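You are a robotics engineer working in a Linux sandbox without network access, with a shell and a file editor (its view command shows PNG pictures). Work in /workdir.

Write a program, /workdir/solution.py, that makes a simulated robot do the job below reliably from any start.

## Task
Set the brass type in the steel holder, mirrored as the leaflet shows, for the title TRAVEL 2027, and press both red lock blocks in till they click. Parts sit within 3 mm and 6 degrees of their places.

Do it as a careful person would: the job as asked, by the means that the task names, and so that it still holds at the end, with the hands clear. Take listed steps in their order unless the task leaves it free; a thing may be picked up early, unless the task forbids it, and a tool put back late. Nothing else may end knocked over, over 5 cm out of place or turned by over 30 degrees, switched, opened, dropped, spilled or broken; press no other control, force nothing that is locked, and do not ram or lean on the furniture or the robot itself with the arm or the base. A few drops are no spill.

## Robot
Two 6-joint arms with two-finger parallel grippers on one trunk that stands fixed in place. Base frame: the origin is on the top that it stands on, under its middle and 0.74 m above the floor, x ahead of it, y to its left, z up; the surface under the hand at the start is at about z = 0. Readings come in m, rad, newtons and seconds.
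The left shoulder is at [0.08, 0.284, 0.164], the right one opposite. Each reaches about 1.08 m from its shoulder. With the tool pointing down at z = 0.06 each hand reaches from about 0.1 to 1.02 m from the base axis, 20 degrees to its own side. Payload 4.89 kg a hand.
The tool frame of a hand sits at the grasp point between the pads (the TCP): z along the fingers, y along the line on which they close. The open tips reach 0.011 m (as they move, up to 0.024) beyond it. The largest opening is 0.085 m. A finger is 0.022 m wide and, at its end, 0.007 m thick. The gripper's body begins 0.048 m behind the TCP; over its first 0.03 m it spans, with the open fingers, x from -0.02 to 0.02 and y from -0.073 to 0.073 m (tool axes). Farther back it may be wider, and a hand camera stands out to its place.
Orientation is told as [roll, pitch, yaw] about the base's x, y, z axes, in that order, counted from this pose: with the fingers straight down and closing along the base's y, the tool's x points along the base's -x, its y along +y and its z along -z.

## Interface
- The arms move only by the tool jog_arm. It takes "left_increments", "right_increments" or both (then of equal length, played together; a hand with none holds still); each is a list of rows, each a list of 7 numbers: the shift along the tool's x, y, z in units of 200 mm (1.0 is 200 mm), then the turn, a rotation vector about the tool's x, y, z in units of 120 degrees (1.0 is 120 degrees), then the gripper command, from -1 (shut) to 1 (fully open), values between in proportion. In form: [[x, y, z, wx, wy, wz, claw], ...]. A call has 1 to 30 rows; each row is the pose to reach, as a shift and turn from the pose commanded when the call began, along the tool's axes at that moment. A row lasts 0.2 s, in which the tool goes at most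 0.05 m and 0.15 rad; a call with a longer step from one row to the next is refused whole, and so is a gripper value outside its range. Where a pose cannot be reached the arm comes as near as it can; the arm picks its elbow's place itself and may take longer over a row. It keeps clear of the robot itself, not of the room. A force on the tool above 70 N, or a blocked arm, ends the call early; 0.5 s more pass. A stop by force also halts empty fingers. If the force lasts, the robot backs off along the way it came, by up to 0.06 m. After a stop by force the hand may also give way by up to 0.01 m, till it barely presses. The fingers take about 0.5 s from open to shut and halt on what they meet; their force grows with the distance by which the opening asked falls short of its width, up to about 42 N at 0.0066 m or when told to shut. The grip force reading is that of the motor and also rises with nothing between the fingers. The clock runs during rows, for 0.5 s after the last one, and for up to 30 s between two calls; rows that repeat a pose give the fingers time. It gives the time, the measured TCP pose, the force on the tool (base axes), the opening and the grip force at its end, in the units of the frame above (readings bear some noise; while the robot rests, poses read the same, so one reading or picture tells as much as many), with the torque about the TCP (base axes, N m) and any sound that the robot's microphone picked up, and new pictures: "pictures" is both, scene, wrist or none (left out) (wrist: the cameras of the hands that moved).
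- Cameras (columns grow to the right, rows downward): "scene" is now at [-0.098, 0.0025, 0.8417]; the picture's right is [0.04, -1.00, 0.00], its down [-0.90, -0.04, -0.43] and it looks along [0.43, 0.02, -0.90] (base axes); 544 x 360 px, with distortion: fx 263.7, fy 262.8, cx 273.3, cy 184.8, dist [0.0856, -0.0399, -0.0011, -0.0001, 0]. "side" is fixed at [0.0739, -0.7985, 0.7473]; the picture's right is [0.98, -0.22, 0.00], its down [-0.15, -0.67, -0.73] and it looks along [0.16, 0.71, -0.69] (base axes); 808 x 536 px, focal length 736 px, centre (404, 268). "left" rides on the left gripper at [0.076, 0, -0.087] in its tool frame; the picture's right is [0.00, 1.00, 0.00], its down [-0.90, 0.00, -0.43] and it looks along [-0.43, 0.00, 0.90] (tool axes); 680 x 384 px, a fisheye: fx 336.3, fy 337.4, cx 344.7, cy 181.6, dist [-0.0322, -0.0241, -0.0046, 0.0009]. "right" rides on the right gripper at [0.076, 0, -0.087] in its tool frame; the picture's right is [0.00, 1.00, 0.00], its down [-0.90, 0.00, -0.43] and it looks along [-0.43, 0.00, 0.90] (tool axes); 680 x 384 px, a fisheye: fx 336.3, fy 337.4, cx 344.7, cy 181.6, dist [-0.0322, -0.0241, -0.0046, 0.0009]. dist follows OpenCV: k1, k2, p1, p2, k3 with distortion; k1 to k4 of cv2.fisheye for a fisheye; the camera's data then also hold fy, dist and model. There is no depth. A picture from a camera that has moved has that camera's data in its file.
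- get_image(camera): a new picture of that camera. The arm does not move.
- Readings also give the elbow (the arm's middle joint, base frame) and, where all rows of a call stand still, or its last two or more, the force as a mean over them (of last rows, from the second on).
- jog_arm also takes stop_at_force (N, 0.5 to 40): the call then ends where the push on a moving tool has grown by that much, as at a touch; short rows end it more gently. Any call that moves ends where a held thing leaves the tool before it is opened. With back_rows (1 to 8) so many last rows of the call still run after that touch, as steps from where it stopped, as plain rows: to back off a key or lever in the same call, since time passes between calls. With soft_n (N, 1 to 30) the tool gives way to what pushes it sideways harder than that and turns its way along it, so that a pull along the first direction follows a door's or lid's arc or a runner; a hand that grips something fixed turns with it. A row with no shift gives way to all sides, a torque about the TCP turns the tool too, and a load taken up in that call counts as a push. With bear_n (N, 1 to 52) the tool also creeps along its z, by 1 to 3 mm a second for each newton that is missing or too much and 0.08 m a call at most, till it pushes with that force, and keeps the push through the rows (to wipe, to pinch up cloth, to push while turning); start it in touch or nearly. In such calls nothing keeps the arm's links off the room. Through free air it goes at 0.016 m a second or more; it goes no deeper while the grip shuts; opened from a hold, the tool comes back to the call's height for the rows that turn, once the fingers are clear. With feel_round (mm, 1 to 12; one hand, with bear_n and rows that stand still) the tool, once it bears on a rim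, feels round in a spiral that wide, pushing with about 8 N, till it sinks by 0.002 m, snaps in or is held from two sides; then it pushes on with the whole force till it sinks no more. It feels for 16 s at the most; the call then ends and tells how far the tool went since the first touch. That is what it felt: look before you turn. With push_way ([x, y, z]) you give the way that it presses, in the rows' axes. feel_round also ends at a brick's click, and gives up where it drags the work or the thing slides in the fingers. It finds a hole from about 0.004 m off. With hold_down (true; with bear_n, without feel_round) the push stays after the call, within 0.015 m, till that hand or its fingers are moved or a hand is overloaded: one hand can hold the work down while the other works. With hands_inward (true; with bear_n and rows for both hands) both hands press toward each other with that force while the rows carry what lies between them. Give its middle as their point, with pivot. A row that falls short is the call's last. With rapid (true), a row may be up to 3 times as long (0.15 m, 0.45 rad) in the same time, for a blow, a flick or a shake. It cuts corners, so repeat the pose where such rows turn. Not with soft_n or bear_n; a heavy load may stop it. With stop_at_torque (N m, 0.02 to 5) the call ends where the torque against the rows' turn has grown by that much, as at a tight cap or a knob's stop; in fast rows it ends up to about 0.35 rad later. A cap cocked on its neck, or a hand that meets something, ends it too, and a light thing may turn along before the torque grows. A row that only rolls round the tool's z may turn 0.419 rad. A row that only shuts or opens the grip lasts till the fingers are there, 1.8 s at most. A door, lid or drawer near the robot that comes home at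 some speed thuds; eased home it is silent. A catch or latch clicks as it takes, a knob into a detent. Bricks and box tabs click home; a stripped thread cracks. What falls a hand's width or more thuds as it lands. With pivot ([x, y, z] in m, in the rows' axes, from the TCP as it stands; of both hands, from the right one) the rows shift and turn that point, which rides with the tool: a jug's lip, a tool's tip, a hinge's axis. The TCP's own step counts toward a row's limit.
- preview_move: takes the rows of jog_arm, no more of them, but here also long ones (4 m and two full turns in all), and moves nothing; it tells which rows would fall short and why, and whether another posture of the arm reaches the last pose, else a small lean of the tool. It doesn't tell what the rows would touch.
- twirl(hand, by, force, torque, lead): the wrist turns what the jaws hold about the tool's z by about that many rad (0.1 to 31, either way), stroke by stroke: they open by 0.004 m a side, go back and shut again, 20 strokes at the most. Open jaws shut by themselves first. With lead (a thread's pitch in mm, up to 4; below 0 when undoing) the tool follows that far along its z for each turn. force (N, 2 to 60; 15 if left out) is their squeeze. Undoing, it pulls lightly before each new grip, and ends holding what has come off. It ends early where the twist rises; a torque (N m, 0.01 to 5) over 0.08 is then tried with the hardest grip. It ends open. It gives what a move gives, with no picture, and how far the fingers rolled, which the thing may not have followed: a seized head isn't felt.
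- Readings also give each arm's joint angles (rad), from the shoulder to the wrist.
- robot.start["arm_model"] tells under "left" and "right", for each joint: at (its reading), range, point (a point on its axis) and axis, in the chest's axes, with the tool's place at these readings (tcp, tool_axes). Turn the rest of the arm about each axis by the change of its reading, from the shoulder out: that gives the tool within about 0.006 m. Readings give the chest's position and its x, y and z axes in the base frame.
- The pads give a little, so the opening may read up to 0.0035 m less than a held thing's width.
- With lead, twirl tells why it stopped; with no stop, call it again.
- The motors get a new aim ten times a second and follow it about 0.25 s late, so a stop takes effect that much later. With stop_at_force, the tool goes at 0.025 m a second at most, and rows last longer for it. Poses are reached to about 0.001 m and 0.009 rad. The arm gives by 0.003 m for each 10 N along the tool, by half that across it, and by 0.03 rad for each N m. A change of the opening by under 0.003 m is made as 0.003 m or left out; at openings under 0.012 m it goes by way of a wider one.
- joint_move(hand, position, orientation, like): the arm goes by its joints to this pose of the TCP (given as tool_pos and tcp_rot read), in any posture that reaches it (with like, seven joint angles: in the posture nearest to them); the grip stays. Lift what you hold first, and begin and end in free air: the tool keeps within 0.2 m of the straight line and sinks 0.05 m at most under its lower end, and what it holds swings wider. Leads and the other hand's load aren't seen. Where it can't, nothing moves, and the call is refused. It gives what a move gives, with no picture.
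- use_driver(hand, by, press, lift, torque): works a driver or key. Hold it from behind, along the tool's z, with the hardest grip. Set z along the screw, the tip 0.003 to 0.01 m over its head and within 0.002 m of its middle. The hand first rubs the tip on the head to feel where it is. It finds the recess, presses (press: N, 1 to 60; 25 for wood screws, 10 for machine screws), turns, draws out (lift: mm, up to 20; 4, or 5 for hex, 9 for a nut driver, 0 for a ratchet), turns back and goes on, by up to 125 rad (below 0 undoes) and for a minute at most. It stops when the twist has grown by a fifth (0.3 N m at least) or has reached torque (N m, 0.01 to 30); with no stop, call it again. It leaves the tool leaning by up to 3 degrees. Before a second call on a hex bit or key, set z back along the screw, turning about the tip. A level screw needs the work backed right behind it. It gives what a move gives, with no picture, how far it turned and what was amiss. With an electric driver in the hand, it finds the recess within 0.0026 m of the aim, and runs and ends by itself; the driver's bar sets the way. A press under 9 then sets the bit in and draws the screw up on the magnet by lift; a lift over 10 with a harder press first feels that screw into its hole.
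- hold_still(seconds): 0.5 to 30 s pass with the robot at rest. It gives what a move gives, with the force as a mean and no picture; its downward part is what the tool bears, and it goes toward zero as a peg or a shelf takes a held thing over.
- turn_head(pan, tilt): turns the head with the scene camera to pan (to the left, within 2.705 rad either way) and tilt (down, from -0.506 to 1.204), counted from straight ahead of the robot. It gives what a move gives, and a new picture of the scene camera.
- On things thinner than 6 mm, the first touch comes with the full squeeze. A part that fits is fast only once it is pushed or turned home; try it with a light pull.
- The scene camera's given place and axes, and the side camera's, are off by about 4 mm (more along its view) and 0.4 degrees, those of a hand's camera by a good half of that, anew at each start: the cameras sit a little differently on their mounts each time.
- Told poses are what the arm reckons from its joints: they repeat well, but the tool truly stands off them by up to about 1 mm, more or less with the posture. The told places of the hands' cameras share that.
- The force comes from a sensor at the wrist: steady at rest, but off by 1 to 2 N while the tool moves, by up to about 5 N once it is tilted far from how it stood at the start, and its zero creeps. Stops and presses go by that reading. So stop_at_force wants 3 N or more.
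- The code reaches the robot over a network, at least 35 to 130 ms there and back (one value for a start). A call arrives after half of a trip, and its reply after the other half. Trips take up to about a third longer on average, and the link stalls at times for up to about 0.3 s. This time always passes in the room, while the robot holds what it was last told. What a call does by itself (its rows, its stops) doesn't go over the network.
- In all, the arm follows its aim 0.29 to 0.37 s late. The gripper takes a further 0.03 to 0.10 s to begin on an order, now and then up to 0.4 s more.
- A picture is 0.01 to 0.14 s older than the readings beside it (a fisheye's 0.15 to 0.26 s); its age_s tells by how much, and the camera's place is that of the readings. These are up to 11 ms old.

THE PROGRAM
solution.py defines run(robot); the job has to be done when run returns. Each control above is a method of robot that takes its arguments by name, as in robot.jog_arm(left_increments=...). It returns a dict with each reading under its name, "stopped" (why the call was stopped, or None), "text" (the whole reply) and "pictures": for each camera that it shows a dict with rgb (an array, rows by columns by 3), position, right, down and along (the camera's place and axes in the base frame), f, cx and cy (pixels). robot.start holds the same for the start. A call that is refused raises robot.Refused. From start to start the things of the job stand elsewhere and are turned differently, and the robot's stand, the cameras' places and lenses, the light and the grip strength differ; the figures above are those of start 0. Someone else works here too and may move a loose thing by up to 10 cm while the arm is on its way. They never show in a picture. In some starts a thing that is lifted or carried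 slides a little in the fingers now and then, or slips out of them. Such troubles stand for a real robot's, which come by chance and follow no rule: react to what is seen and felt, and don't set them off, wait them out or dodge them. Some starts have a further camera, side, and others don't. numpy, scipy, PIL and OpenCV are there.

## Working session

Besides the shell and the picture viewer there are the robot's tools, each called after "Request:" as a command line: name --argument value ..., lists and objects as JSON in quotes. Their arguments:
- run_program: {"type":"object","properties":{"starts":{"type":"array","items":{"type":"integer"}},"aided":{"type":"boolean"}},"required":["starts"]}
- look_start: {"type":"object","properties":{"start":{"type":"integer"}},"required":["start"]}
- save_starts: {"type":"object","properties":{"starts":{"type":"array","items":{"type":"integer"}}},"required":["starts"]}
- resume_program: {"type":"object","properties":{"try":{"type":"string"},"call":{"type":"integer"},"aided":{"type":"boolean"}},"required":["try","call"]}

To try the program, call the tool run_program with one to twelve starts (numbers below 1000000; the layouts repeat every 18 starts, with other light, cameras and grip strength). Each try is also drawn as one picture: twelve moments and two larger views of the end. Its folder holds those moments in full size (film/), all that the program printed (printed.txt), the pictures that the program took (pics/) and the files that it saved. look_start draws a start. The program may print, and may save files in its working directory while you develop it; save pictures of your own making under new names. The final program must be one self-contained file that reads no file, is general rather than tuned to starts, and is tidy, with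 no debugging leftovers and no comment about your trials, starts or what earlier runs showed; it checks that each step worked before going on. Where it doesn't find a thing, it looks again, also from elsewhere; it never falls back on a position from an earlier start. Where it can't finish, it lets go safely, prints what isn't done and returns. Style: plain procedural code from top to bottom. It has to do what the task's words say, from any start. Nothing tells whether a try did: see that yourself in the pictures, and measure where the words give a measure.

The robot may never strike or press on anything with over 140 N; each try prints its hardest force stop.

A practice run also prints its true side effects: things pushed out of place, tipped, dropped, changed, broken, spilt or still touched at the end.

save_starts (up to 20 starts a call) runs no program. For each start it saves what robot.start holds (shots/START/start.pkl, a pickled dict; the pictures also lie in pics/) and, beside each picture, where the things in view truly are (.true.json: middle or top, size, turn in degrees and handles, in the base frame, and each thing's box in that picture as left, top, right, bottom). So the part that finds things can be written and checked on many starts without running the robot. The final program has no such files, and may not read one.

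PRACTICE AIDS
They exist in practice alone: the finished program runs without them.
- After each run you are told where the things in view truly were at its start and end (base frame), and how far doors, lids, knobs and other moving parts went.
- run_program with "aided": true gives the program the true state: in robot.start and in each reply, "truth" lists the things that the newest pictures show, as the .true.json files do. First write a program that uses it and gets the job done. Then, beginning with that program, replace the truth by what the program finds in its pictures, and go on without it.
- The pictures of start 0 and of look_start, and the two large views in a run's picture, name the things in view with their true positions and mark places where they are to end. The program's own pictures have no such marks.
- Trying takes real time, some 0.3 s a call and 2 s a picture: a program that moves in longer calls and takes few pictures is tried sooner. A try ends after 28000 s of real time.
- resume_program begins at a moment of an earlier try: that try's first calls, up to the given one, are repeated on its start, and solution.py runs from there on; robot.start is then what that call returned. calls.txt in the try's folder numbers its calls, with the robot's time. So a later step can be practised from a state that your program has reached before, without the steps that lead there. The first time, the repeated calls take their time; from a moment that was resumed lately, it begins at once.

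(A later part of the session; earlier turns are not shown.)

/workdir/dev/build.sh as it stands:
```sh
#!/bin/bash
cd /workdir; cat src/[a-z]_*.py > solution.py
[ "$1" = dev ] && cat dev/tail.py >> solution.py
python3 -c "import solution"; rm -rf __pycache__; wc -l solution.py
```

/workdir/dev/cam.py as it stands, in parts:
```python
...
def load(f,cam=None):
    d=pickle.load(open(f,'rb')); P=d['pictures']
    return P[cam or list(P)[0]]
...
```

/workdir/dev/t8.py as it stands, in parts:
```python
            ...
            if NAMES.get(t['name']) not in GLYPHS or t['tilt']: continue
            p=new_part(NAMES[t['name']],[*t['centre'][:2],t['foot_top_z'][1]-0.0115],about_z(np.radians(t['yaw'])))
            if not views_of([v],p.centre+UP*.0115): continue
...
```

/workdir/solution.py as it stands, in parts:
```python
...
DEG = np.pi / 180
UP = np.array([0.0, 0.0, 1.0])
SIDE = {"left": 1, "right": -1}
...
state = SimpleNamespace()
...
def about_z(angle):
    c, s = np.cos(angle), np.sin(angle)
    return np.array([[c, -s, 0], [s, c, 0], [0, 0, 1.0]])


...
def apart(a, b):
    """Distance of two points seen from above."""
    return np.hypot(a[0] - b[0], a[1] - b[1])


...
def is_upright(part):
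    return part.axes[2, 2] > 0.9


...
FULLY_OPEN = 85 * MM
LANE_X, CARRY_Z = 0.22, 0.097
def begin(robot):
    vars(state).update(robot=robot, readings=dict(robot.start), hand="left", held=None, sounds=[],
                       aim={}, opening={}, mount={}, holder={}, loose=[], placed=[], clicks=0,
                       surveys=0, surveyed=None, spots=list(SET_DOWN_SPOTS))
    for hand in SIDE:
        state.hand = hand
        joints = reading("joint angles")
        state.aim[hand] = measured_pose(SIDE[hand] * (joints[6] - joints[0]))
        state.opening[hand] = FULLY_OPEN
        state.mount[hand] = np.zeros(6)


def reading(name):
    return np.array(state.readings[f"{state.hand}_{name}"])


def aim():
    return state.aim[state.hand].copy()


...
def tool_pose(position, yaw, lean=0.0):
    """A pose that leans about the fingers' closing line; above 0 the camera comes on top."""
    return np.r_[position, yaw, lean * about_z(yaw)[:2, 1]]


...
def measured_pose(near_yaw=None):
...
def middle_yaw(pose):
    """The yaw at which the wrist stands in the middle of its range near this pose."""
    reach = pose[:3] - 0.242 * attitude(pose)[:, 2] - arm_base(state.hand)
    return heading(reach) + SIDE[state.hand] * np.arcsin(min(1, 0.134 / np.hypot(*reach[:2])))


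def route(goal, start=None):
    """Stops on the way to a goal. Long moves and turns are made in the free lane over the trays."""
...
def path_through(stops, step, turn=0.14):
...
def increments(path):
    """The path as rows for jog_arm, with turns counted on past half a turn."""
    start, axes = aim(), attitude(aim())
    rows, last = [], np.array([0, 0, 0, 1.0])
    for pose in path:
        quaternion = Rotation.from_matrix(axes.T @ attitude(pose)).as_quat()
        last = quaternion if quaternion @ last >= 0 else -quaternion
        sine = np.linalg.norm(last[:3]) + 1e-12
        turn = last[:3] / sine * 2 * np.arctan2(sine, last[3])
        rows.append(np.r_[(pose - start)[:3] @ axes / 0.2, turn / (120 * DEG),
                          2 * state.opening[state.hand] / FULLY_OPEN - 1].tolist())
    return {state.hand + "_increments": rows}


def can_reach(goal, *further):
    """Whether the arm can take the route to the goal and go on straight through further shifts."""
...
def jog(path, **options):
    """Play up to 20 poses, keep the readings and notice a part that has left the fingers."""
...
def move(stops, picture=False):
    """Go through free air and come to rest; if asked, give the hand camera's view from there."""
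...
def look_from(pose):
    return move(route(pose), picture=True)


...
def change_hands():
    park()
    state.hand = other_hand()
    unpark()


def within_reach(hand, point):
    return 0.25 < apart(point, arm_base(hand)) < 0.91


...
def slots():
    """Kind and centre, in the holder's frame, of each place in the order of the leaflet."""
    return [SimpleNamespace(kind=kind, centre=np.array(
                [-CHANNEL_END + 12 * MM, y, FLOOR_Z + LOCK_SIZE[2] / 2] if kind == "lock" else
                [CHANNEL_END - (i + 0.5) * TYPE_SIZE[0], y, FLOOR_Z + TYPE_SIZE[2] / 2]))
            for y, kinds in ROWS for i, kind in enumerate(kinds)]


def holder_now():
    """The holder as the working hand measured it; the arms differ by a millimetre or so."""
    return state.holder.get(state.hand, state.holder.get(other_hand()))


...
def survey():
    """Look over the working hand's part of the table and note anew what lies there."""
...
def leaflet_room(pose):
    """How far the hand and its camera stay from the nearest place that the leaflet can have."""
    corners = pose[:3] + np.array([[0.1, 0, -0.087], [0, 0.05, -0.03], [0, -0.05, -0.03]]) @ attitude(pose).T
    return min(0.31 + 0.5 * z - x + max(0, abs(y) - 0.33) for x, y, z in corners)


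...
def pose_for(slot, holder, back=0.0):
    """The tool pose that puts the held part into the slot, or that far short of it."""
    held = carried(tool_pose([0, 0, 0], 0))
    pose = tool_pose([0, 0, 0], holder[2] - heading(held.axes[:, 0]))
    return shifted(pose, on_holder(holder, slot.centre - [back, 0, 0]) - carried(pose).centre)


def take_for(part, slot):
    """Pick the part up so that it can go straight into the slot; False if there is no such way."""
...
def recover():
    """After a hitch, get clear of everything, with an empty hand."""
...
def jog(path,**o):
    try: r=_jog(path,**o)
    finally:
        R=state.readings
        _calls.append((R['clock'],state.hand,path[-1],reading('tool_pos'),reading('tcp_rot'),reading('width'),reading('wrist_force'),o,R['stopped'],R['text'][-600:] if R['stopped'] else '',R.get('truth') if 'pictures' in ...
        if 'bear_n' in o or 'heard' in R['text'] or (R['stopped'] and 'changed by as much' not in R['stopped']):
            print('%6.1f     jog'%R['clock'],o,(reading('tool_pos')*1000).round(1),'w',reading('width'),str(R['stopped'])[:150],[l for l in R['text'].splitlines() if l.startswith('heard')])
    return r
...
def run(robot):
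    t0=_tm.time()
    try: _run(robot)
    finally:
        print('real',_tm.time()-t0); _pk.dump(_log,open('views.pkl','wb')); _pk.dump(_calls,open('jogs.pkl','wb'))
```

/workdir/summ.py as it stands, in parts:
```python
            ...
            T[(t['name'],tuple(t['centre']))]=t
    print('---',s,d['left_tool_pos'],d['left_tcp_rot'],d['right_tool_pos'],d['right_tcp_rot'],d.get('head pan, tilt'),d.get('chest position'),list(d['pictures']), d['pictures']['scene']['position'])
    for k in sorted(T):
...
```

View /tmp/a.png

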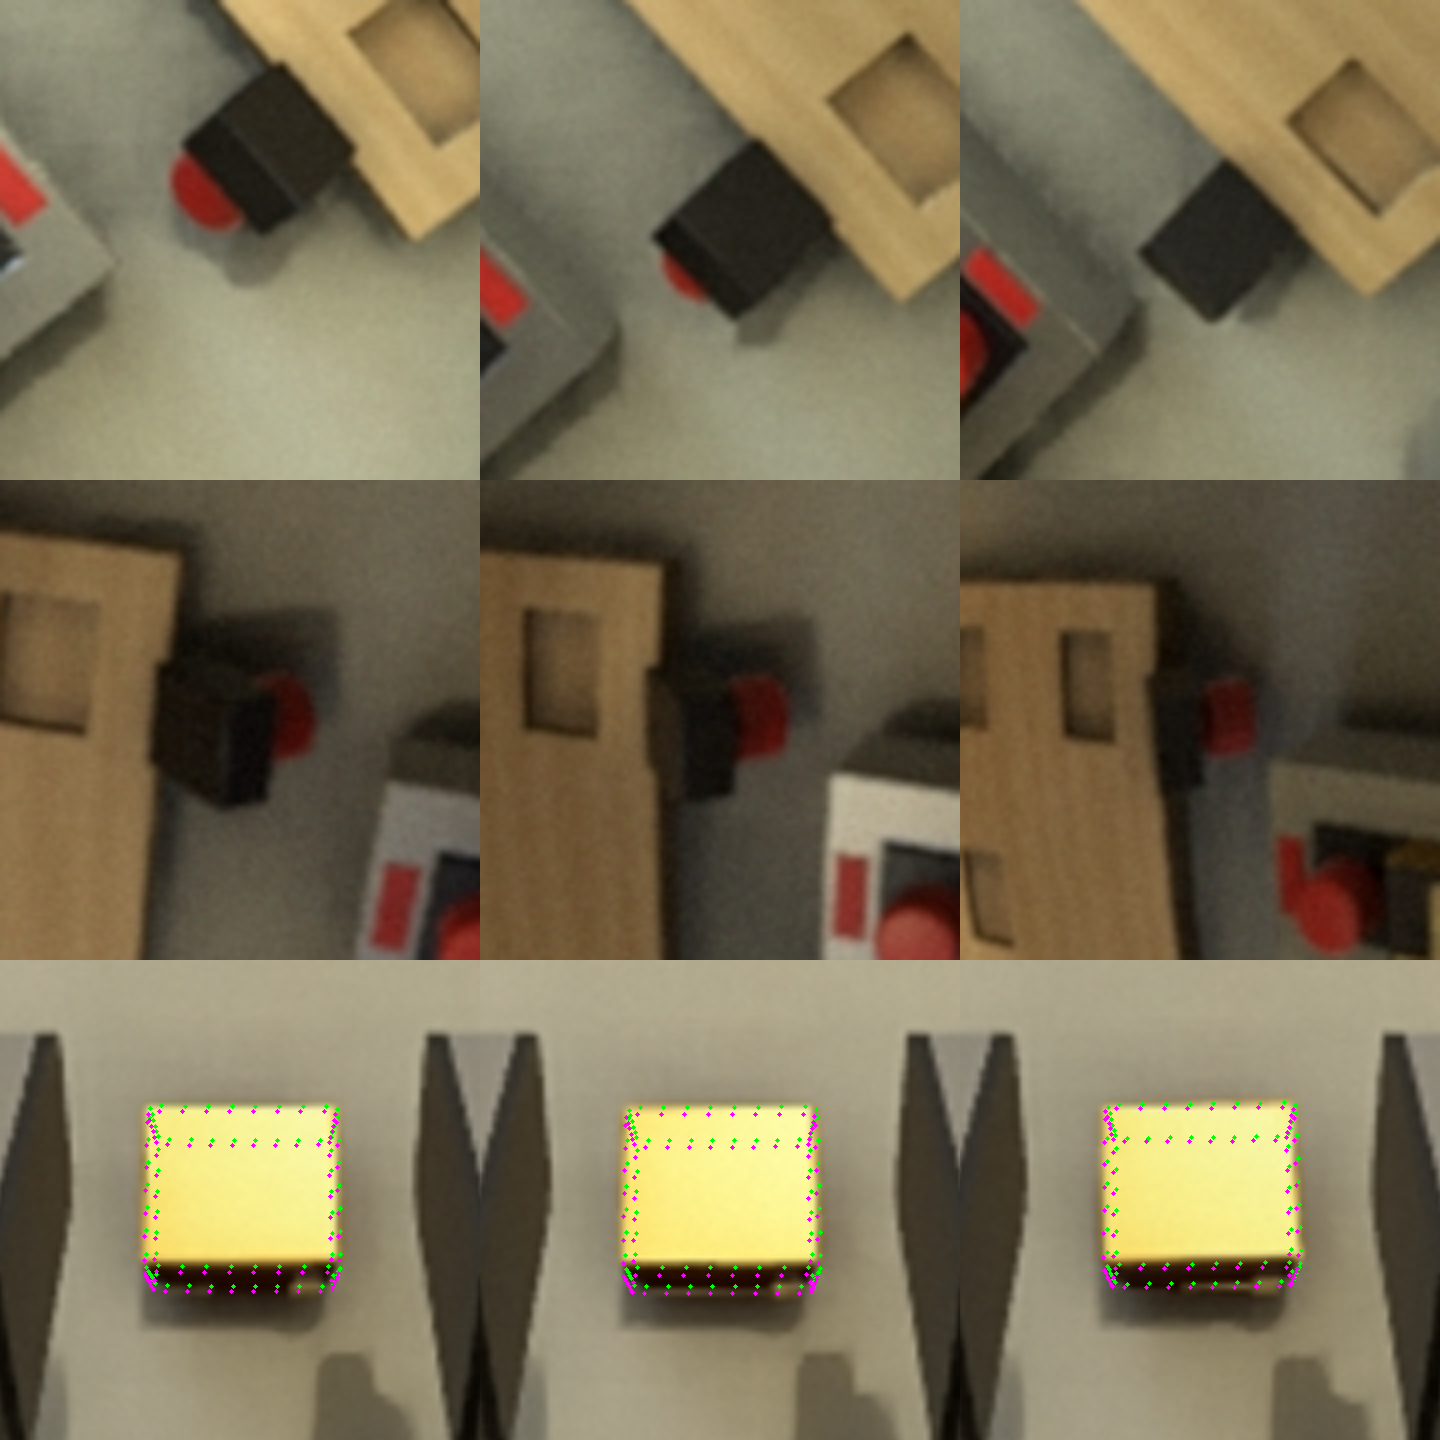

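```bash
cd /workdir && sed -n 110,156p runs/013_start6/printed.txt | cut -c1-200 | head -12; python3 - <<'EOF'
import pickle,numpy as np
np.set_printoptions(suppress=True,linewidth=200)
J=pickle.load(open('/workdir/runs/013_start6/jogs.pkl','rb'))
for i,j in enumerate(J):
    if j[8] and 'left the tool' in j[8] or (i and J[i-1][5]>0.01 and j[5]<0.005):
        for k in J[i-2:i+1]: print(k[0],k[1],(k[2][:3]*1000).round(1),(k[3]*1000).round(1),k[5],k[6],k[7],k[8])
        print()
EOF
cat > dev/drops.py <<'EOF'

# ============ dataset of dropped parts ============
import random
def _things():
    T=state.readings.get('truth') or []
    return T['things'] if isinstance(T,dict) else T
def run(robot):
    begin(robot); random.seed(int(abs(robot.start['left_tool_pos'][0])*1e4)); marks=[]
    try:
        state.hand='left'
        for rnd in range(2):
            change_hands(); survey()
            mine=[p for p in state.loose if p.sure and is_upright(p) and p.kind!='brass' and within_reach(state.hand,p.centre) and p.centre[1]*SIDE[state.hand]<-0.05]
            random.shuffle(mine); mine=[p for p in mine if p.kind=='lock']+[p for p in mine if p.kind!='lock']
            n=0; before=[p.centre for p in state.loose]
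            for p in mine:
                if n>=4: break
                slot=random.choice([s for s in slots() if s.kind==p.kind])
                try:
                    if not take_for(p,slot): continue
                    above=pose_for(slot,holder_now()); above[2]=CARRY_Z
                    path=path_through(route(above),0.04)
                    moving=[i for i in range(1,len(path)) if apart(path[i],path[i-1])>0.01] or [0]
                    k=random.choice(moving) if random.random()<.75 else random.randrange(len(path))
                    state.held=None
                    while k>14: jog(path[:12]); path=path[12:]; k-=12
                    path=path[:k+3]; rows=increments(path)
                    for r in rows[state.hand+'_increments'][max(0,k-1):]: r[6]=-0.1
                    state.readings.update(robot.jog_arm(**rows)); state.opening[state.hand]=.038
                    j=reading('joint angles'); state.aim[state.hand]=measured_pose(SIDE[state.hand]*(j[6]-j[0])); n+=1
                    move([aim()])
                except Hitch as h:
                    print('hitch',h); recover()
            state.opening[state.hand]=FULLY_OPEN; way=-SIDE[state.hand]; things={}
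            for x in (0.22,0.13):
                a=len(_log)
                for y in np.arange(-0.14,0.43,0.08):
                    pose=tool_pose([x,way*y,.135],way*90*DEG)
                    if can_reach(pose):
                        look_from(pose)
                        for t in _things(): things[tuple(t['centre'])]=t
                marks.append(('lane',x,a,len(_log),list(things.values())))
            for t in things.values():
                if ('type' in t['name'] and 'holder' not in t['name'] and 'leaflet' not in t['name'] or 'lock' in t['name']) and t['centre'][1]*way>-0.2 and all(apart(t['centre'],b)>.004 for b in before) and not any(m[0]=='near' and m[1]['centre']==t['centre'] for m in marks):
                    print('dropped',t)
                    if t['tilt']==0 and t['foot_top_z'][0]<0.001: continue
                    c=np.array(t['centre']); a=len(_log); state.opening[state.hand]=0.06
                    m=middle_yaw(tool_pose(c+UP*.07,0)); turns=[-2.3,-0.8,0.8,2.3]
                    if aim()[3]>m: turns=turns[::-1]
                    for turn in turns:
                        pose=tool_pose(np.r_[c[:2],0]+about_z(m+turn)@[-0.01,0,max(c[2]+.07,.09)],m+turn)
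                        if leaflet_room(pose)>0 and can_reach(pose): look_from(pose)
                    marks.append(('near',t,a,len(_log)))
    finally:
        _pk.dump(_log,open('views.pkl','wb')); _pk.dump((marks,state.holder),open('marks.pkl','wb'))
EOF
dev/build.sh dev; cat dev/drops.py >> solution.py; python3 -c "import solution"; rm -rf __pycache__; df -h /workdir | tail -1; du -sh runs
```

```text
 549.7     jog {'bear_n': 30} [190.1 121.6  68.4] w 0.0 None ['heard: snap']
 553.6 l pick(diamond[ 71.4 144.1  11.5] y-24.6 up[0. 0. 1.] s0.94, -0.4290, 0, 0.0030)
 557.9 l   refit(view, diamond[ 71.4 144.1  11.5] y-24.6 up[0. 0. 1.] s0.94) -> diamond[ 71.7 144.   11.5] y-25.7 up[0. 0. 1.] s0.98
 561.1 l   touch([ 69.  145.3  37. ]) -> 0.0000
 563.4     jog {} [ 69.  145.6  96.8] w 0.0 stopped in row 4 (left hand): the held thing left the tool; the commanded pose is now the measured one []
Hitch with the diamond: a part slipped out of the fingers.
 564.5 l pick(diamond[ 227.  -173.3   19.5] y-87.5 up[0. 0. 1.] s0.97, -1.5266, 0, 0.0030)
 569.1 l   refit(view, diamond[ 227.  -173.3   19.5] y-87.5 up[0. 0. 1.] s0.97) -> diamond[ 227.1 -173.5   19.5] y-88.1 up[0. 0. 1.] s0.97
 572.3 l   touch([ 227.  -170.5   45. ]) -> 0.0000
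 575.0 l insert(slot:diamond)
 577.9 l   refit(view, diamond[143.9  12.6  71.3] y-90.1 up[-0.  0.  1.] s0.00) -> diamond[144.   12.7  71.3] y-90.5 up[-0.  0.  1.] s0.96
         fit_holder 1 H[167.4  65.4] -90.38 n30 sh0.71 d [-0.   0.   2.3] 
540.0 left [190.  121.6  61. ] [190.4 121.6  61. ] 0.0241 [ 1.2 -0.2  0.1] {} None
541.4 left [190.  121.6  87. ] [190.6 121.4  87. ] 0.0241 [ 0.4  0.3 -0.5] {'pictures': 'wrist'} None
542.5 left [190.6 121.4  87. ] [190.6 121.3  87. ] 0.0 [ 0.5 -0.1 -0.1] {} None

561.1 left [ 69.  145.3  37. ] [ 69.1 145.4  37. ] 0.0318 [ 1.1 -0.3  0.3] {'stop_at_force': 4} None
562.2 left [ 69.  145.3  37. ] [ 69.1 145.4  37. ] 0.0255 [ 0.6  0.3 -0.3] {} None
563.4 left [ 69.  145.3  97. ] [ 69.  145.6  96.8] 0.0 [ 0.3 -0.4 -0.9] {} stopped in row 4 (left hand): the held thing left the tool; the commanded pose is now the measured one

1233.4 right [ 67.6 191.8  97. ] [ 67.3 191.8  96.7] 0.0164 [-0.1  0.9 -0.8] {} None
1237.8 right [145.3 122.8  97. ] [145.3 122.7  97.1] 0.0164 [ 0.8  0.6 -0.3] {'pictures': 'wrist'} None
1242.0 right [183.1 188.9  97. ] [220.1 187.8  96.9] 0.0 [-0.6  0.2  0.2] {} stopped in row 17 (right hand): the held thing left the tool; the commanded pose is now the measured one

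1282 solution.py
/dev/vda        252G  2.4G   79G   3% /
880M	runs
```

Request:
run_program --starts '[20,21,22,25,26,28,32,33,34,35]' --aided true

```text
start 20: the program ran to its end; ended at 390 s after 256 calls; force stops 0; side effects: none; picture: runs/014_start20/film.png
truly, at the start (base frame, m): steel type holder middle [0.216, 0.028, 0.015], turned -80.0 degrees; letter t type middle [0.221, 0.214, 0.02], turned -90.0 degrees; letter r type middle [0.195, -0.329, 0.012], turned -161.0 degrees; letter a type middle [0.159, 0.266, 0.02], turned -90.0 degrees; letter v type middle [0.221, -0.165, 0.02], turned -84.0 degrees; letter e type middle [0.232, 0.367, 0.012], turned 118.0 degrees; letter l type middle [0.166, -0.224, 0.02], turned -84.0 degrees; diamond type middle [0.135, -0.33, 0.012], turned -139.0 degrees; figure two type middle [0.189, 0.362, 0.012], turned -46.0 degrees; figure nought type middle [0.259, 0.214, 0.012], turned 20.0 degrees; figure two type middle [0.216, -0.113, 0.02], turned -84.0 degrees; figure seven type middle [0.16, -0.172, 0.02], turned -84.0 degrees; diamond type middle [0.221, 0.162, 0.02], turned -90.0 degrees; red lock block middle [0.121, 0.26, 0.013], turned 177.0 degrees; red lock block middle [0.171, -0.275, 0.021], turned -84.0 degrees; type leaflet middle [0.436, 0.004, 0.133], turned -89.0 degrees
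truly, at the end (base frame, m): steel type holder middle [0.216, 0.028, 0.015], turned -80.0 degrees; letter t type middle [0.221, 0.214, 0.02], turned -90.0 degrees; letter r type middle [0.195, -0.329, 0.012], turned -161.0 degrees; letter a type middle [0.223, 0.236, 0.024], turned -88.0 degrees; letter v type middle [0.221, -0.068, 0.009], turned -130.0 degrees; letter e type middle [0.226, 0.126, 0.013], turned 94.0 degrees; letter l type middle [0.218, -0.223, 0.024], turned -81.0 degrees; diamond type middle [0.135, -0.33, 0.012], turned -139.0 degrees; figure two type middle [0.191, 0.364, 0.012], turned -38.0 degrees; figure nought type middle [0.259, 0.214, 0.012], turned 20.0 degrees; figure two type middle [0.216, -0.113, 0.02], turned -84.0 degrees; figure seven type middle [0.211, 0.051, 0.03], turned 8.0 degrees; diamond type middle [0.175, 0.119, 0.013], turned -35.0 degrees; red lock block middle [0.121, 0.26, 0.013], turned 177.0 degrees; red lock block middle [0.221, -0.191, 0.025], turned -83.0 degrees; right type case middle [0.194, -0.194, 0.006], turned -84.0 degrees
n392 sh0.92 d [-0.6 -0.8 -3.4] [-0.   0.7  1.3 -2.3 -0.6 -0. ]
 238.6 l   new_sightings(7 views) -> [T[221.6 214.2  19.5] y-89.7 up[0. 0. 1.] s0.99, 0[259.4 214.3  11.5] y20.2 up[0. 0. 1.] s0.99, 2[ 216.6 -113.9   19.5] y-83.2 up[0. 0. 1.] s0.97, V[ 222.8 -165.2   19.5] y-84.1 up[0. 0. 1.] s0.95, L[ 166.3 -224.9   19.5] y-83.3 up[0. 0. 1.] s0.95, 7[ 160.6 -173.    19.5] y-83.4 up[0. 0. 1.] s0.95, diamond[ 133.4 -332.8    6.5] y41.1 up[0. 0. 1.] s0.94?, R[ 195.9 -330.7   11.5] y-161.3 up[0. 0. 1.] s0.92, lock[ 172.3 -276.3   21. ] y96.8 up[0. 0. 1.] s0.68, brass[228.6 124.5  12.5] y4.7 up[0. 1. 0.] s0.54, brass[175.9 116.    9. ] y-125.8 up[-1.  0.  0.] s0.48]
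 238.6 l pick(lock[ 172.3 -276.3   21. ] y-83.2 up[0. 0. 1.] s0.68, -1.4520, 0, 0.0030)
 252.2 l   refit(view, lock[ 172.3 -276.3   21. ] y-83.2 up[0. 0. 1.] s0.68) -> lock[ 172.1 -275.6   21. ] y-82.9 up[0. 0. 1.] s0.68
 255.2 l   touch([ 171.7 -272.7   38.5]) -> 0.0000
 265.0 l pick(7[ 160.6 -173.    19.5] y-83.4 up[0. 0. 1.] s0.95, -1.4553, 0, 0.0030)
 267.7 l   refit(view, 7[ 160.6 -173.    19.5] y-83.4 up[0. 0. 1.] s0.95) -> 7[ 160.4 -173.    19.5] y-83.3 up[0. 0. 1.] s0.97
 270.7 l   touch([ 160.1 -170.    45. ]) -> 0.0000
 277.4 l pick(V[ 222.8 -165.2   19.5] y-84.1 up[0. 0. 1.] s0.95, -1.4683, 0, 0.0030)
 280.4 l   refit(view, V[ 222.8 -165.2   19.5] y-84.1 up[0. 0. 1.] s0.95) -> V[ 222.3 -166.2   19.5] y-83.4 up[0. 0. 1.] s0.99
 283.3 l   touch([ 222.  -163.2   45. ]) -> 0.0000
 289.2 l pick(L[ 166.3 -224.9   19.5] y-83.3 up[0. 0. 1.] s0.95, -1.4547, 0, 0.0030)
 292.6 l   refit(view, L[ 166.3 -224.9   19.5] y-83.3 up[0. 0. 1.] s0.95) -> L[ 166.1 -224.5   19.5] y-83.4 up[0. 0. 1.] s0.96
 295.6 l   touch([ 165.7 -221.6   45. ]) -> 0.0000
dropped {'name': 'letter v type', 'centre': [0.221, -0.068, 0.009], 'size': [0.018, 0.025, 0.023], 'yaw': -130.0, 'tilt': 90, 'foot_top_z': [0.0, 0.018]}
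dropped {'name': 'letter l type', 'centre': [0.218, -0.223, 0.024], 'size': [0.018, 0.025, 0.023], 'yaw': -81.0, 'tilt': 0, 'foot_top_z': [0.012, 0.035]}
dropped {'name': 'figure seven type', 'centre': [0.211, 0.051, 0.03], 'size': [0.018, 0.025, 0.023], 'yaw': 8.0, 'tilt': 0, 'foot_top_z': [0.018, 0.041]}
dropped {'name': 'red lock block', 'centre': [0.221, -0.191, 0.025], 'size': [0.022, 0.025, 0.026], 'yaw': -83.0, 'tilt': 0, 'foot_top_z': [0.012, 0.038]}
dropped {'name': 'right type case', 'centre': [0.194, -0.194, 0.006], 'size': [0.205, 0.112, 0.012], 'yaw': -84.0, 'tilt': 0, 'foot_top_z': [0.0, 0.012]}

start 21: the program ran to its end; ended at 351 s after 231 calls; force stops 0; side effects: none; picture: runs/014_start21/film.png
truly, at the start (base frame, m): steel type holder middle [0.184, 0.005, 0.015], turned -5.0 degrees; letter t type middle [0.148, 0.363, 0.012], turned 64.0 degrees; letter r type middle [0.221, -0.278, 0.02], turned -90.0 degrees; letter a type middle [0.154, 0.259, 0.02], turned -78.0 degrees; letter v type middle [0.221, -0.174, 0.02], turned -90.0 degrees; letter e type middle [0.21, 0.368, 0.012], turned -116.0 degrees; letter l type middle [0.159, -0.226, 0.02], turned -90.0 degrees; diamond type middle [0.221, -0.226, 0.02], turned -90.0 degrees; figure two type middle [0.127, 0.149, 0.012], turned 96.0 degrees; figure nought type middle [0.215, 0.272, 0.02], turned -78.0 degrees; figure two type middle [0.221, -0.122, 0.02], turned -90.0 degrees; figure seven type middle [0.159, -0.174, 0.02], turned -90.0 degrees; diamond type middle [0.236, 0.17, 0.02], turned -78.0 degrees; red lock block middle [0.143, 0.31, 0.021], turned -78.0 degrees; red lock block middle [0.218, -0.324, 0.013], turned -16.0 degrees; type leaflet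 middle [0.429, 0.053, 0.133], turned -92.0 degrees
truly, at the end (base frame, m): steel type holder middle [0.184, 0.005, 0.015], turned -5.0 degrees; letter t type middle [0.148, 0.363, 0.012], turned 64.0 degrees; letter r type middle [0.221, -0.278, 0.02], turned -90.0 degrees; letter a type middle [0.228, 0.185, 0.021], turned -48.0 degrees; letter v type middle [0.221, -0.174, 0.02], turned -90.0 degrees; letter e type middle [0.21, 0.368, 0.012], turned -116.0 degrees; letter l type middle [0.158, -0.222, 0.021], turned -74.0 degrees; diamond type middle [0.231, -0.206, 0.024], turned -64.0 degrees; figure two type middle [0.221, 0.046, 0.012], turned 41.0 degrees; figure nought type middle [0.222, -0.019, 0.04], turned -176.0 degrees; figure two type middle [0.222, -0.122, 0.02], turned -90.0 degrees; figure seven type middle [0.222, -0.119, 0.043], turned -50.0 degrees; diamond type middle [0.209, 0.112, 0.012], turned -84.0 degrees; red lock block middle [0.143, 0.31, 0.021], turned -78.0 degrees; red lock block middle [0.218, -0.324, 0.013], turned -16.0 degrees; right type case middle [0.19, -0.2, 0.006], turned -90.0 degrees
.6 -0.6  0.2] [ 1.8  0.5 -2.3 -3.5  3.8  0. ]
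 226.1 l   new_sightings(7 views) -> [diamond[ 221.4 -225.9   19.5] y89.8 up[0. 0. 1.] s0.99, diamond[209.  111.6  11.5] y95.1 up[0. 0. 1.] s0.98, 7[ 159.4 -173.8   19.5] y-90.0 up[0. 0. 1.] s0.98, V[ 221.6 -173.7   19.5] y-90.1 up[0. 0. 1.] s0.98, 0[221.9 -18.1  39.5] y3.6 up[0. 0. 1.] s0.98, L[ 159.6 -225.7   19.5] y-89.7 up[0. 0. 1.] s0.97, R[ 221.6 -277.9   19.5] y-90.3 up[0. 0. 1.] s0.97, 2[ 221.6 -121.7   19.5] y-90.1 up[0. 0. 1.] s0.97, 2[221.5  46.5  11.5] y40.4 up[0. 0. 1.] s0.97, lock[ 218.5 -324.9   13. ] y164.0 up[0. 0. 1.] s0.74, brass[229.3 185.5  23.7] y61.2 up[-1.  0.  0.] s0.49?]
 226.1 l pick(lock[ 218.5 -324.9   13. ] y-16.0 up[0. 0. 1.] s0.74, -0.2784, 0, 0.0030)
 242.0 l   refit(view, lock[ 218.5 -324.9   13. ] y-16.0 up[0. 0. 1.] s0.74) -> lock[ 219.1 -324.    13. ] y-16.5 up[0. 0. 1.] s0.82
 245.0 l   touch([ 216.2 -323.1   30.5]) -> 0.0046
hitch the fingers met something beside the lock
 246.4 l pick(2[ 221.6 -121.7   19.5] y-90.1 up[0. 0. 1.] s0.97, -1.5731, 0, 0.0030)
 250.6 l   refit(view, 2[ 221.6 -121.7   19.5] y-90.1 up[0. 0. 1.] s0.97) -> 2[ 221.6 -122.4   19.5] y-90.2 up[0. 0. 1.] s0.97
 253.4 l   touch([ 221.6 -119.4   45. ]) -> 0.0000
 258.4 l pick(diamond[ 221.4 -225.9   19.5] y-90.2 up[0. 0. 1.] s0.99, -1.5739, 0, 0.0030)
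 261.1 l   refit(view, diamond[ 221.4 -225.9   19.5] y-90.2 up[0. 0. 1.] s0.99) -> diamond[ 221.5 -226.3   19.5] y-90.2 up[0. 0. 1.] s0.99
 264.0 l   touch([ 221.6 -223.3   45. ]) -> 0.0000
 269.5 l pick(L[ 159.6 -225.7   19.5] y-89.7 up[0. 0. 1.] s0.97, -1.5654, 0, 0.0030)
 272.6 l   refit(view, L[ 159.6 -225.7   19.5] y-89.7 up[0. 0. 1.] s0.97) -> L[ 159.5 -226.4   19.5] y-89.8 up[0. 0. 1.] s0.98
 275.4 l   touch([ 159.5 -223.4   45. ]) -> 0.0000
 280.7 l pick(7[ 159.4 -173.8   19.5] y-90.0 up[0. 0. 1.] s0.98, -1.5709, 0, 0.0030)
 283.2 l   refit(view, 7[ 159.4 -173.8   19.5] y-90.0 up[0. 0. 1.] s0.98) -> 7[ 159.5 -174.2   19.5] y-90.2 up[0. 0. 1.] s0.97
 286.1 l   touch([ 159.5 -171.2   45. ]) -> 0.0000
dropped {'name': 'letter l type', 'centre': [0.158, -0.222, 0.021], 'size': [0.018, 0.025, 0.023], 'yaw': -74.0, 'tilt': 112, 'foot_top_z': [0.008, 0.033]}
dropped {'name': 'diamond type', 'centre': [0.231, -0.206, 0.024], 'size': [0.018, 0.025, 0.023], 'yaw': -64.0, 'tilt': 0, 'foot_top_z': [0.012, 0.035]}
dropped {'name': 'right type case', 'centre': [0.19, -0.2, 0.006], 'size': [0.205, 0.112, 0.012], 'yaw': -90.0, 'tilt': 0, 'foot_top_z': [0.0, 0.012]}

start 22: the program ran to its end; ended at 392 s after 244 calls; force stops 0; side effects: none; picture: runs/014_start22/film.png
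truly, at the start (base frame, m): steel type holder middle [0.182, 0.022, 0.015], turned -83.0 degrees; letter t type middle [0.221, 0.214, 0.02], turned -90.0 degrees; letter r type middle [0.159, -0.279, 0.02], turned -91.0 degrees; letter a type middle [0.159, 0.266, 0.02], turned -90.0 degrees; letter v type middle [0.221, -0.174, 0.02], turned -90.0 degrees; letter e type middle [0.157, 0.36, 0.012], turned 18.0 degrees; letter l type middle [0.159, -0.226, 0.02], turned -90.0 degrees; diamond type middle [0.221, -0.226, 0.02], turned -90.0 degrees; figure two type middle [0.121, 0.268, 0.012], turned -164.0 degrees; figure nought type middle [0.221, 0.266, 0.02], turned -90.0 degrees; figure two type middle [0.221, -0.122, 0.02], turned -90.0 degrees; figure seven type middle [0.258, -0.242, 0.012], turned -179.0 degrees; diamond type middle [0.221, 0.162, 0.02], turned -90.0 degrees; red lock block middle [0.259, 0.363, 0.013], turned -166.0 degrees; red lock block middle [0.193, -0.318, 0.013], turned -177.0 degrees; type leaflet middle [0.426, 0.01, 0.133], turned -100.0 degrees
truly, at the end (base frame, m): steel type holder middle [0.182, 0.022, 0.015], turned -83.0 degrees; letter t type middle [0.221, 0.214, 0.02], turned -90.0 degrees; letter r type middle [0.159, -0.279, 0.02], turned -91.0 degrees; letter a type middle [0.159, 0.266, 0.02], turned -90.0 degrees; letter v type middle [0.221, -0.175, 0.02], turned -91.0 degrees; letter e type middle [0.157, 0.36, 0.012], turned 18.0 degrees; letter l type middle [0.227, -0.154, 0.021], turned -107.0 degrees; diamond type middle [0.22, -0.199, 0.024], turned -89.0 degrees; figure two type middle [0.249, -0.061, 0.009], turned -167.0 degrees; figure nought type middle [0.22, 0.266, 0.02], turned -90.0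 degrees; figure two type middle [0.221, -0.122, 0.02], turned -88.0 degrees; figure seven type middle [0.259, -0.242, 0.012], turned -177.0 degrees; diamond type middle [0.22, 0.124, 0.009], turned 5.0 degrees; red lock block middle [0.23, 0.091, 0.011], turned 120.0 degrees; red lock block middle [0.193, -0.318, 0.013], turned -177.0 degrees; right type case middle [0.19, -0.199, 0.006], turned -90.0 degrees
t_holder 4 H[157.5  18.8] -82.82 n378 sh0.88 d [-1.2 -1.4  0.8] [-0.8  2.8 -3.  -1.2  4.8  0. ]
 256.5 l   new_sightings(7 views) -> [T[220.5 213.8  19.5] y-89.7 up[0. 0. 1.] s0.99, diamond[ 221.1 -226.3   19.5] y89.9 up[0. 0. 1.] s0.97, V[ 221.1 -174.2   19.5] y-89.9 up[0. 0. 1.] s0.96, L[ 159.3 -226.3   19.5] y-89.7 up[0. 0. 1.] s0.96, 7[ 258.4 -242.4   11.5] y-177.9 up[0. 0. 1.] s0.95, R[ 159.  -279.3   19.5] y-91.1 up[0. 0. 1.] s0.94, 2[ 221.3 -121.8   19.5] y-89.7 up[0. 0. 1.] s0.94, lock[230.6  90.1  11. ] y120.5 up[-1.  0.  0.] s0.67, lock[ 193.1 -317.6   13. ] y0.9 up[0. 0. 1.] s0.67, brass[249.2 -60.2   9. ] y99.8 up[-1.  0.  0.] s0.63]
 256.5 l pick(lock[ 193.1 -317.6   13. ] y0.9 up[0. 0. 1.] s0.67, 0.0149, 0, 0.0030)
 275.2 l   refit(view, lock[ 193.1 -317.6   13. ] y0.9 up[0. 0. 1.] s0.67) -> lock[ 193.3 -316.2   13.1] y-1.9 up[0. 0. 1.] s0.49
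 278.5 l   touch([ 190.3 -316.1   30.6]) -> 0.0046
hitch the fingers met something beside the lock
 280.0 l pick(diamond[ 221.1 -226.3   19.5] y-90.1 up[0. 0. 1.] s0.97, -1.5729, 0, 0.0030)
 284.7 l   refit(view, diamond[ 221.1 -226.3   19.5] y-90.1 up[0. 0. 1.] s0.97) -> diamond[ 221.  -226.5   19.5] y-89.8 up[0. 0. 1.] s0.98
 287.8 l   touch([ 221.  -223.5   45. ]) -> 0.0000
 293.3 l pick(2[ 221.3 -121.8   19.5] y-89.7 up[0. 0. 1.] s0.94, -1.5660, 0, 0.0030)
 294.8 l   refit(view, 2[ 221.3 -121.8   19.5] y-89.7 up[0. 0. 1.] s0.94) -> 2[ 221.4 -122.8   19.5] y-89.5 up[0. 0. 1.] s0.97
 297.8 l   touch([ 221.4 -119.8   45. ]) -> 0.0000
 303.3 l pick(7[ 258.4 -242.4   11.5] y-177.9 up[0. 0. 1.] s0.95, 0.0368, 0, 0.0030)
 308.0 l   refit(view, 7[ 258.4 -242.4   11.5] y-177.9 up[0. 0. 1.] s0.95) -> 7[ 258.4 -241.9   11.5] y-178.2 up[0. 0. 1.] s0.98
 311.0 l   touch([ 261.3 -241.8   37. ]) -> 0.0000
 316.6 l pick(L[ 159.3 -226.3   19.5] y-89.7 up[0. 0. 1.] s0.96, -1.5658, 0, 0.0030)
 321.4 l   refit(view, L[ 159.3 -226.3   19.5] y-89.7 up[0. 0. 1.] s0.96) -> L[ 159.1 -226.3   19.5] y-89.1 up[0. 0. 1.] s0.97
 324.4 l   touch([ 159.1 -223.3   45. ]) -> 0.0000
dropped {'name': 'letter l type', 'centre': [0.227, -0.154, 0.021], 'size': [0.018, 0.025, 0.023], 'yaw': -107.0, 'tilt': 90, 'foot_top_z': [0.012, 0.03]}
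dropped {'name': 'diamond type', 'centre': [0.22, -0.199, 0.024], 'size': [0.018, 0.025, 0.023], 'yaw': -89.0, 'tilt': 0, 'foot_top_z': [0.012, 0.035]}
dropped {'name': 'right type case', 'centre': [0.19, -0.199, 0.006], 'size': [0.205, 0.112, 0.012], 'yaw': -90.0, 'tilt': 0, 'foot_top_z': [0.0, 0.012]}

start 25: the program ran to its end; ended at 367 s after 247 calls; force stops 0; side effects: none; picture: runs/014_start25/film.png
truly, at the start (base frame, m): steel type holder middle [0.197, 0.015, 0.015], turned -102.0 degrees; letter t type middle [0.221, 0.214, 0.02], turned -90.0 degrees; letter r type middle [0.174, -0.324, 0.012], turned 15.0 degrees; letter a type middle [0.121, 0.248, 0.012], turned -19.0 degrees; letter v type middle [0.221, -0.174, 0.02], turned -90.0 degrees; letter e type middle [0.256, 0.369, 0.012], turned 17.0 degrees; letter l type middle [0.159, -0.226, 0.02], turned -90.0 degrees; diamond type middle [0.221, -0.226, 0.02], turned -90.0 degrees; figure two type middle [0.159, 0.214, 0.02], turned -90.0 degrees; figure nought type middle [0.216, 0.36, 0.012], turned 132.0 degrees; figure two type middle [0.221, -0.122, 0.02], turned -90.0 degrees; figure seven type middle [0.241, -0.325, 0.012], turned 12.0 degrees; diamond type middle [0.257, 0.242, 0.012], turned 177.0 degrees; red lock block middle [0.148, 0.365, 0.013], turned 126.0 degrees; red lock block middle [0.159, -0.278, 0.021], turned -90.0 degrees; type leaflet middle [0.432, 0.02, 0.133], turned -100.0 degrees
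truly, at the end (base frame, m): steel type holder middle [0.197, 0.015, 0.015], turned -102.0 degrees; letter t type middle [0.221, 0.214, 0.02], turned -89.0 degrees; letter r type middle [0.175, -0.325, 0.012], turned 15.0 degrees; letter a type middle [0.121, 0.248, 0.012], turned -19.0 degrees; letter v type middle [0.221, -0.134, 0.024], turned -96.0 degrees; letter e type middle [0.252, 0.107, 0.009], turned -173.0 degrees; letter l type middle [0.159, -0.226, 0.02], turned -90.0 degrees; diamond type middle [0.221, -0.227, 0.02], turned -90.0 degrees; figure two type middle [0.159, 0.214, 0.02], turned -90.0 degrees; figure nought type middle [0.218, 0.015, 0.04], turned 80.0 degrees; figure two type middle [0.219, -0.071, 0.012], turned -97.0 degrees; figure seven type middle [0.241, -0.325, 0.012], turned 12.0 degrees; diamond type middle [0.222, 0.16, 0.022], turned -180.0 degrees; red lock block middle [0.148, 0.365, 0.013], turned 126.0 degrees; red lock block middle [0.222, -0.276, 0.023], turned -89.0 degrees; right type case middle [0.19, -0.2, 0.006], turned -90.0 degrees
.2 -121.9   19.5] y-90.1 up[0. 0. 1.] s0.97, L[ 159.7 -225.1   19.5] y-90.5 up[0. 0. 1.] s0.97, 0[218.   15.7  39.5] y80.7 up[0. 0. 1.] s0.96, R[ 174.5 -323.2   11.5] y14.9 up[0. 0. 1.] s0.94, lock[ 159.9 -277.1   21. ] y90.6 up[0. 0. 1.] s0.80, brass[252.6 107.1   9. ] y174.5 up[-1.  0.  0.] s0.62, brass[221.9 160.3  19.5] y2.1 up[ 0.  0. -1.] s0.56]
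 238.8 l pick(lock[ 159.9 -277.1   21. ] y-89.4 up[0. 0. 1.] s0.80, -1.5597, 0, 0.0030)
 251.8 l   refit(view, lock[ 159.9 -277.1   21. ] y-89.4 up[0. 0. 1.] s0.80) -> lock[ 159.2 -277.6   21. ] y-90.1 up[0. 0. 1.] s0.85
 254.8 l   touch([ 159.2 -274.6   38.5]) -> 0.0000
 263.9 l pick(diamond[ 221.  -225.6   19.5] y-90.0 up[0. 0. 1.] s0.99, -1.5700, 0, 0.0030)
 266.2 l   refit(view, diamond[ 221.  -225.6   19.5] y-90.0 up[0. 0. 1.] s0.99) -> diamond[ 221.2 -226.1   19.5] y-90.3 up[0. 0. 1.] s0.98
 269.2 l   touch([ 221.2 -223.1   45. ]) -> 0.0000
 271.2     jog {} [ 221.9 -223.3   97.2] w 0.0 stopped in row 4 (left hand): the held thing left the tool; the commanded pose is now the measured one []
hitch a part slipped out of the fingers
 272.2 l pick(2[ 221.2 -121.9   19.5] y-90.1 up[0. 0. 1.] s0.97, -1.5720, 0, 0.0030)
 274.6 l   refit(view, 2[ 221.2 -121.9   19.5] y-90.1 up[0. 0. 1.] s0.97) -> 2[ 221.3 -122.    19.5] y-90.5 up[0. 0. 1.] s0.97
 277.5 l   touch([ 221.3 -119.    45. ]) -> 0.0000
 283.1 l pick(V[ 221.3 -173.6   19.5] y-90.1 up[0. 0. 1.] s0.97, -1.5717, 0, 0.0030)
 286.4 l   refit(view, V[ 221.3 -173.6   19.5] y-90.1 up[0. 0. 1.] s0.97) -> V[ 221.4 -174.1   19.5] y-90.6 up[0. 0. 1.] s0.97
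 289.3 l   touch([ 221.4 -171.1   45. ]) -> 0.0000
 295.1 l pick(R[ 174.5 -323.2   11.5] y14.9 up[0. 0. 1.] s0.94, 3.4011, 0, 0.0030)
 299.0 l   refit(view, R[ 174.5 -323.2   11.5] y14.9 up[0. 0. 1.] s0.94) -> R[ 174.5 -323.3   11.5] y15.0 up[0. 0. 1.] s0.95
 301.9 l   touch([ 171.6 -324.    37. ]) -> 0.0000
dropped {'name': 'letter v type', 'centre': [0.221, -0.134, 0.024], 'size': [0.018, 0.025, 0.023], 'yaw': -96.0, 'tilt': 0, 'foot_top_z': [0.012, 0.035]}
dropped {'name': 'figure two type', 'centre': [0.219, -0.071, 0.012], 'size': [0.018, 0.025, 0.023], 'yaw': -97.0, 'tilt': 0, 'foot_top_z': [0.0, 0.023]}
dropped {'name': 'red lock block', 'centre': [0.222, -0.276, 0.023], 'size': [0.022, 0.025, 0.026], 'yaw': -89.0, 'tilt': 16, 'foot_top_z': [0.008, 0.039]}
dropped {'name': 'right type case', 'centre': [0.19, -0.2, 0.006], 'size': [0.205, 0.112, 0.012], 'yaw': -90.0, 'tilt': 0, 'foot_top_z': [0.0, 0.012]}

start 26: the program ran to its end; ended at 392 s after 242 calls; force stops 0; side effects: none; picture: runs/014_start26/film.png
truly, at the start (base frame, m): steel type holder middle [0.164, 0.0, 0.015], turned 175.0 degrees; letter t type middle [0.221, 0.214, 0.02], turned -90.0 degrees; letter r type middle [0.177, -0.328, 0.012], turned 23.0 degrees; letter a type middle [0.159, 0.266, 0.02], turned -90.0 degrees; letter v type middle [0.121, -0.248, 0.012], turned 178.0 degrees; letter e type middle [0.221, 0.318, 0.02], turned -90.0 degrees; letter l type middle [0.159, -0.226, 0.02], turned -90.0 degrees; diamond type middle [0.221, -0.226, 0.02], turned -90.0 degrees; figure two type middle [0.159, 0.214, 0.02], turned -90.0 degrees; figure nought type middle [0.175, 0.371, 0.012], turned -152.0 degrees; figure two type middle [0.221, -0.122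, 0.02], turned -90.0 degrees; figure seven type middle [0.159, -0.174, 0.02], turned -90.0 degrees; diamond type middle [0.121, 0.139, 0.012], turned -91.0 degrees; red lock block middle [0.222, 0.361, 0.013], turned 167.0 degrees; red lock block middle [0.127, -0.32, 0.013], turned 108.0 degrees; type leaflet middle [0.42, 0.055, 0.133], turned -107.0 degrees
truly, at the end (base frame, m): steel type holder middle [0.164, 0.0, 0.015], turned 175.0 degrees; letter t type middle [0.294, 0.017, 0.009], turned -50.0 degrees; letter r type middle [0.221, -0.153, 0.024], turned 86.0 degrees; letter a type middle [0.207, 0.082, 0.012], turned -1.0 degrees; letter v type middle [0.224, -0.339, 0.012], turned -174.0 degrees; letter e type middle [0.205, 0.123, 0.009], turned -106.0 degrees; letter l type middle [0.159, -0.226, 0.02], turned -90.0 degrees; diamond type middle [0.221, -0.226, 0.02], turned -90.0 degrees; figure two type middle [0.159, 0.214, 0.02], turned -90.0 degrees; figure nought type middle [0.175, 0.371, 0.012], turned -152.0 degrees; figure two type middle [0.22, -0.05, 0.012], turned -133.0 degrees; figure seven type middle [0.215, -0.002, 0.034], turned -179.0 degrees; diamond type middle [0.158, 0.003, 0.031], turned -97.0 degrees; red lock block middle [0.222, 0.361, 0.013], turned 167.0 degrees; red lock block middle [0.127, -0.32, 0.013], turned 108.0 degrees; type leaflet middle [0.421, 0.055, 0.133], turned -106.0 degrees
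5.1] -184.85 n421 sh0.92 d [ 3.2 -0.4  1.1] [ 1.9  1.3 -2.4  1.4  2.9  0. ]
 263.7 l   new_sightings(7 views) -> [diamond[ 220.8 -225.7   19.5] y90.0 up[0. 0. 1.] s0.99, 2[159.1 214.7  19.5] y-90.0 up[0. 0. 1.] s0.99, 7[ 158.8 -173.6   19.5] y-89.9 up[0. 0. 1.] s0.98, 2[ 221.  -121.6   19.5] y-89.9 up[0. 0. 1.] s0.98, L[ 159.  -225.4   19.5] y-89.7 up[0. 0. 1.] s0.98, V[ 120.4 -247.9   11.5] y177.7 up[0. 0. 1.] s0.97, A[206.7  82.3  11.5] y-0.9 up[0. 0. 1.] s0.97, R[ 176.8 -327.7   11.5] y22.3 up[0. 0. 1.] s0.97, lock[ 124.2 -321.2    8.7] y108.2 up[0. 0. 1.] s0.85?, brass[294.1  16.8   9. ] y-36.0 up[-1.  0.  0.] s0.68, brass[204.8 123.1   9. ] y95.4 up[-1.  0.  0.] s0.65]
 263.7 l pick(2[ 221.  -121.6   19.5] y-89.9 up[0. 0. 1.] s0.98, -1.5689, 0, 0.0030)
 278.8 l   refit(view, 2[ 221.  -121.6   19.5] y-89.9 up[0. 0. 1.] s0.98) -> 2[ 221.  -122.2   19.5] y-90.2 up[0. 0. 1.] s0.98
 281.8 l   touch([ 221.  -119.2   45. ]) -> 0.0000
 288.5 l pick(R[ 176.8 -327.7   11.5] y22.3 up[0. 0. 1.] s0.97, 3.5315, 0, 0.0030)
 292.3 l   refit(view, R[ 176.8 -327.7   11.5] y22.3 up[0. 0. 1.] s0.97) -> R[ 176.8 -327.7   11.5] y22.4 up[0. 0. 1.] s0.98
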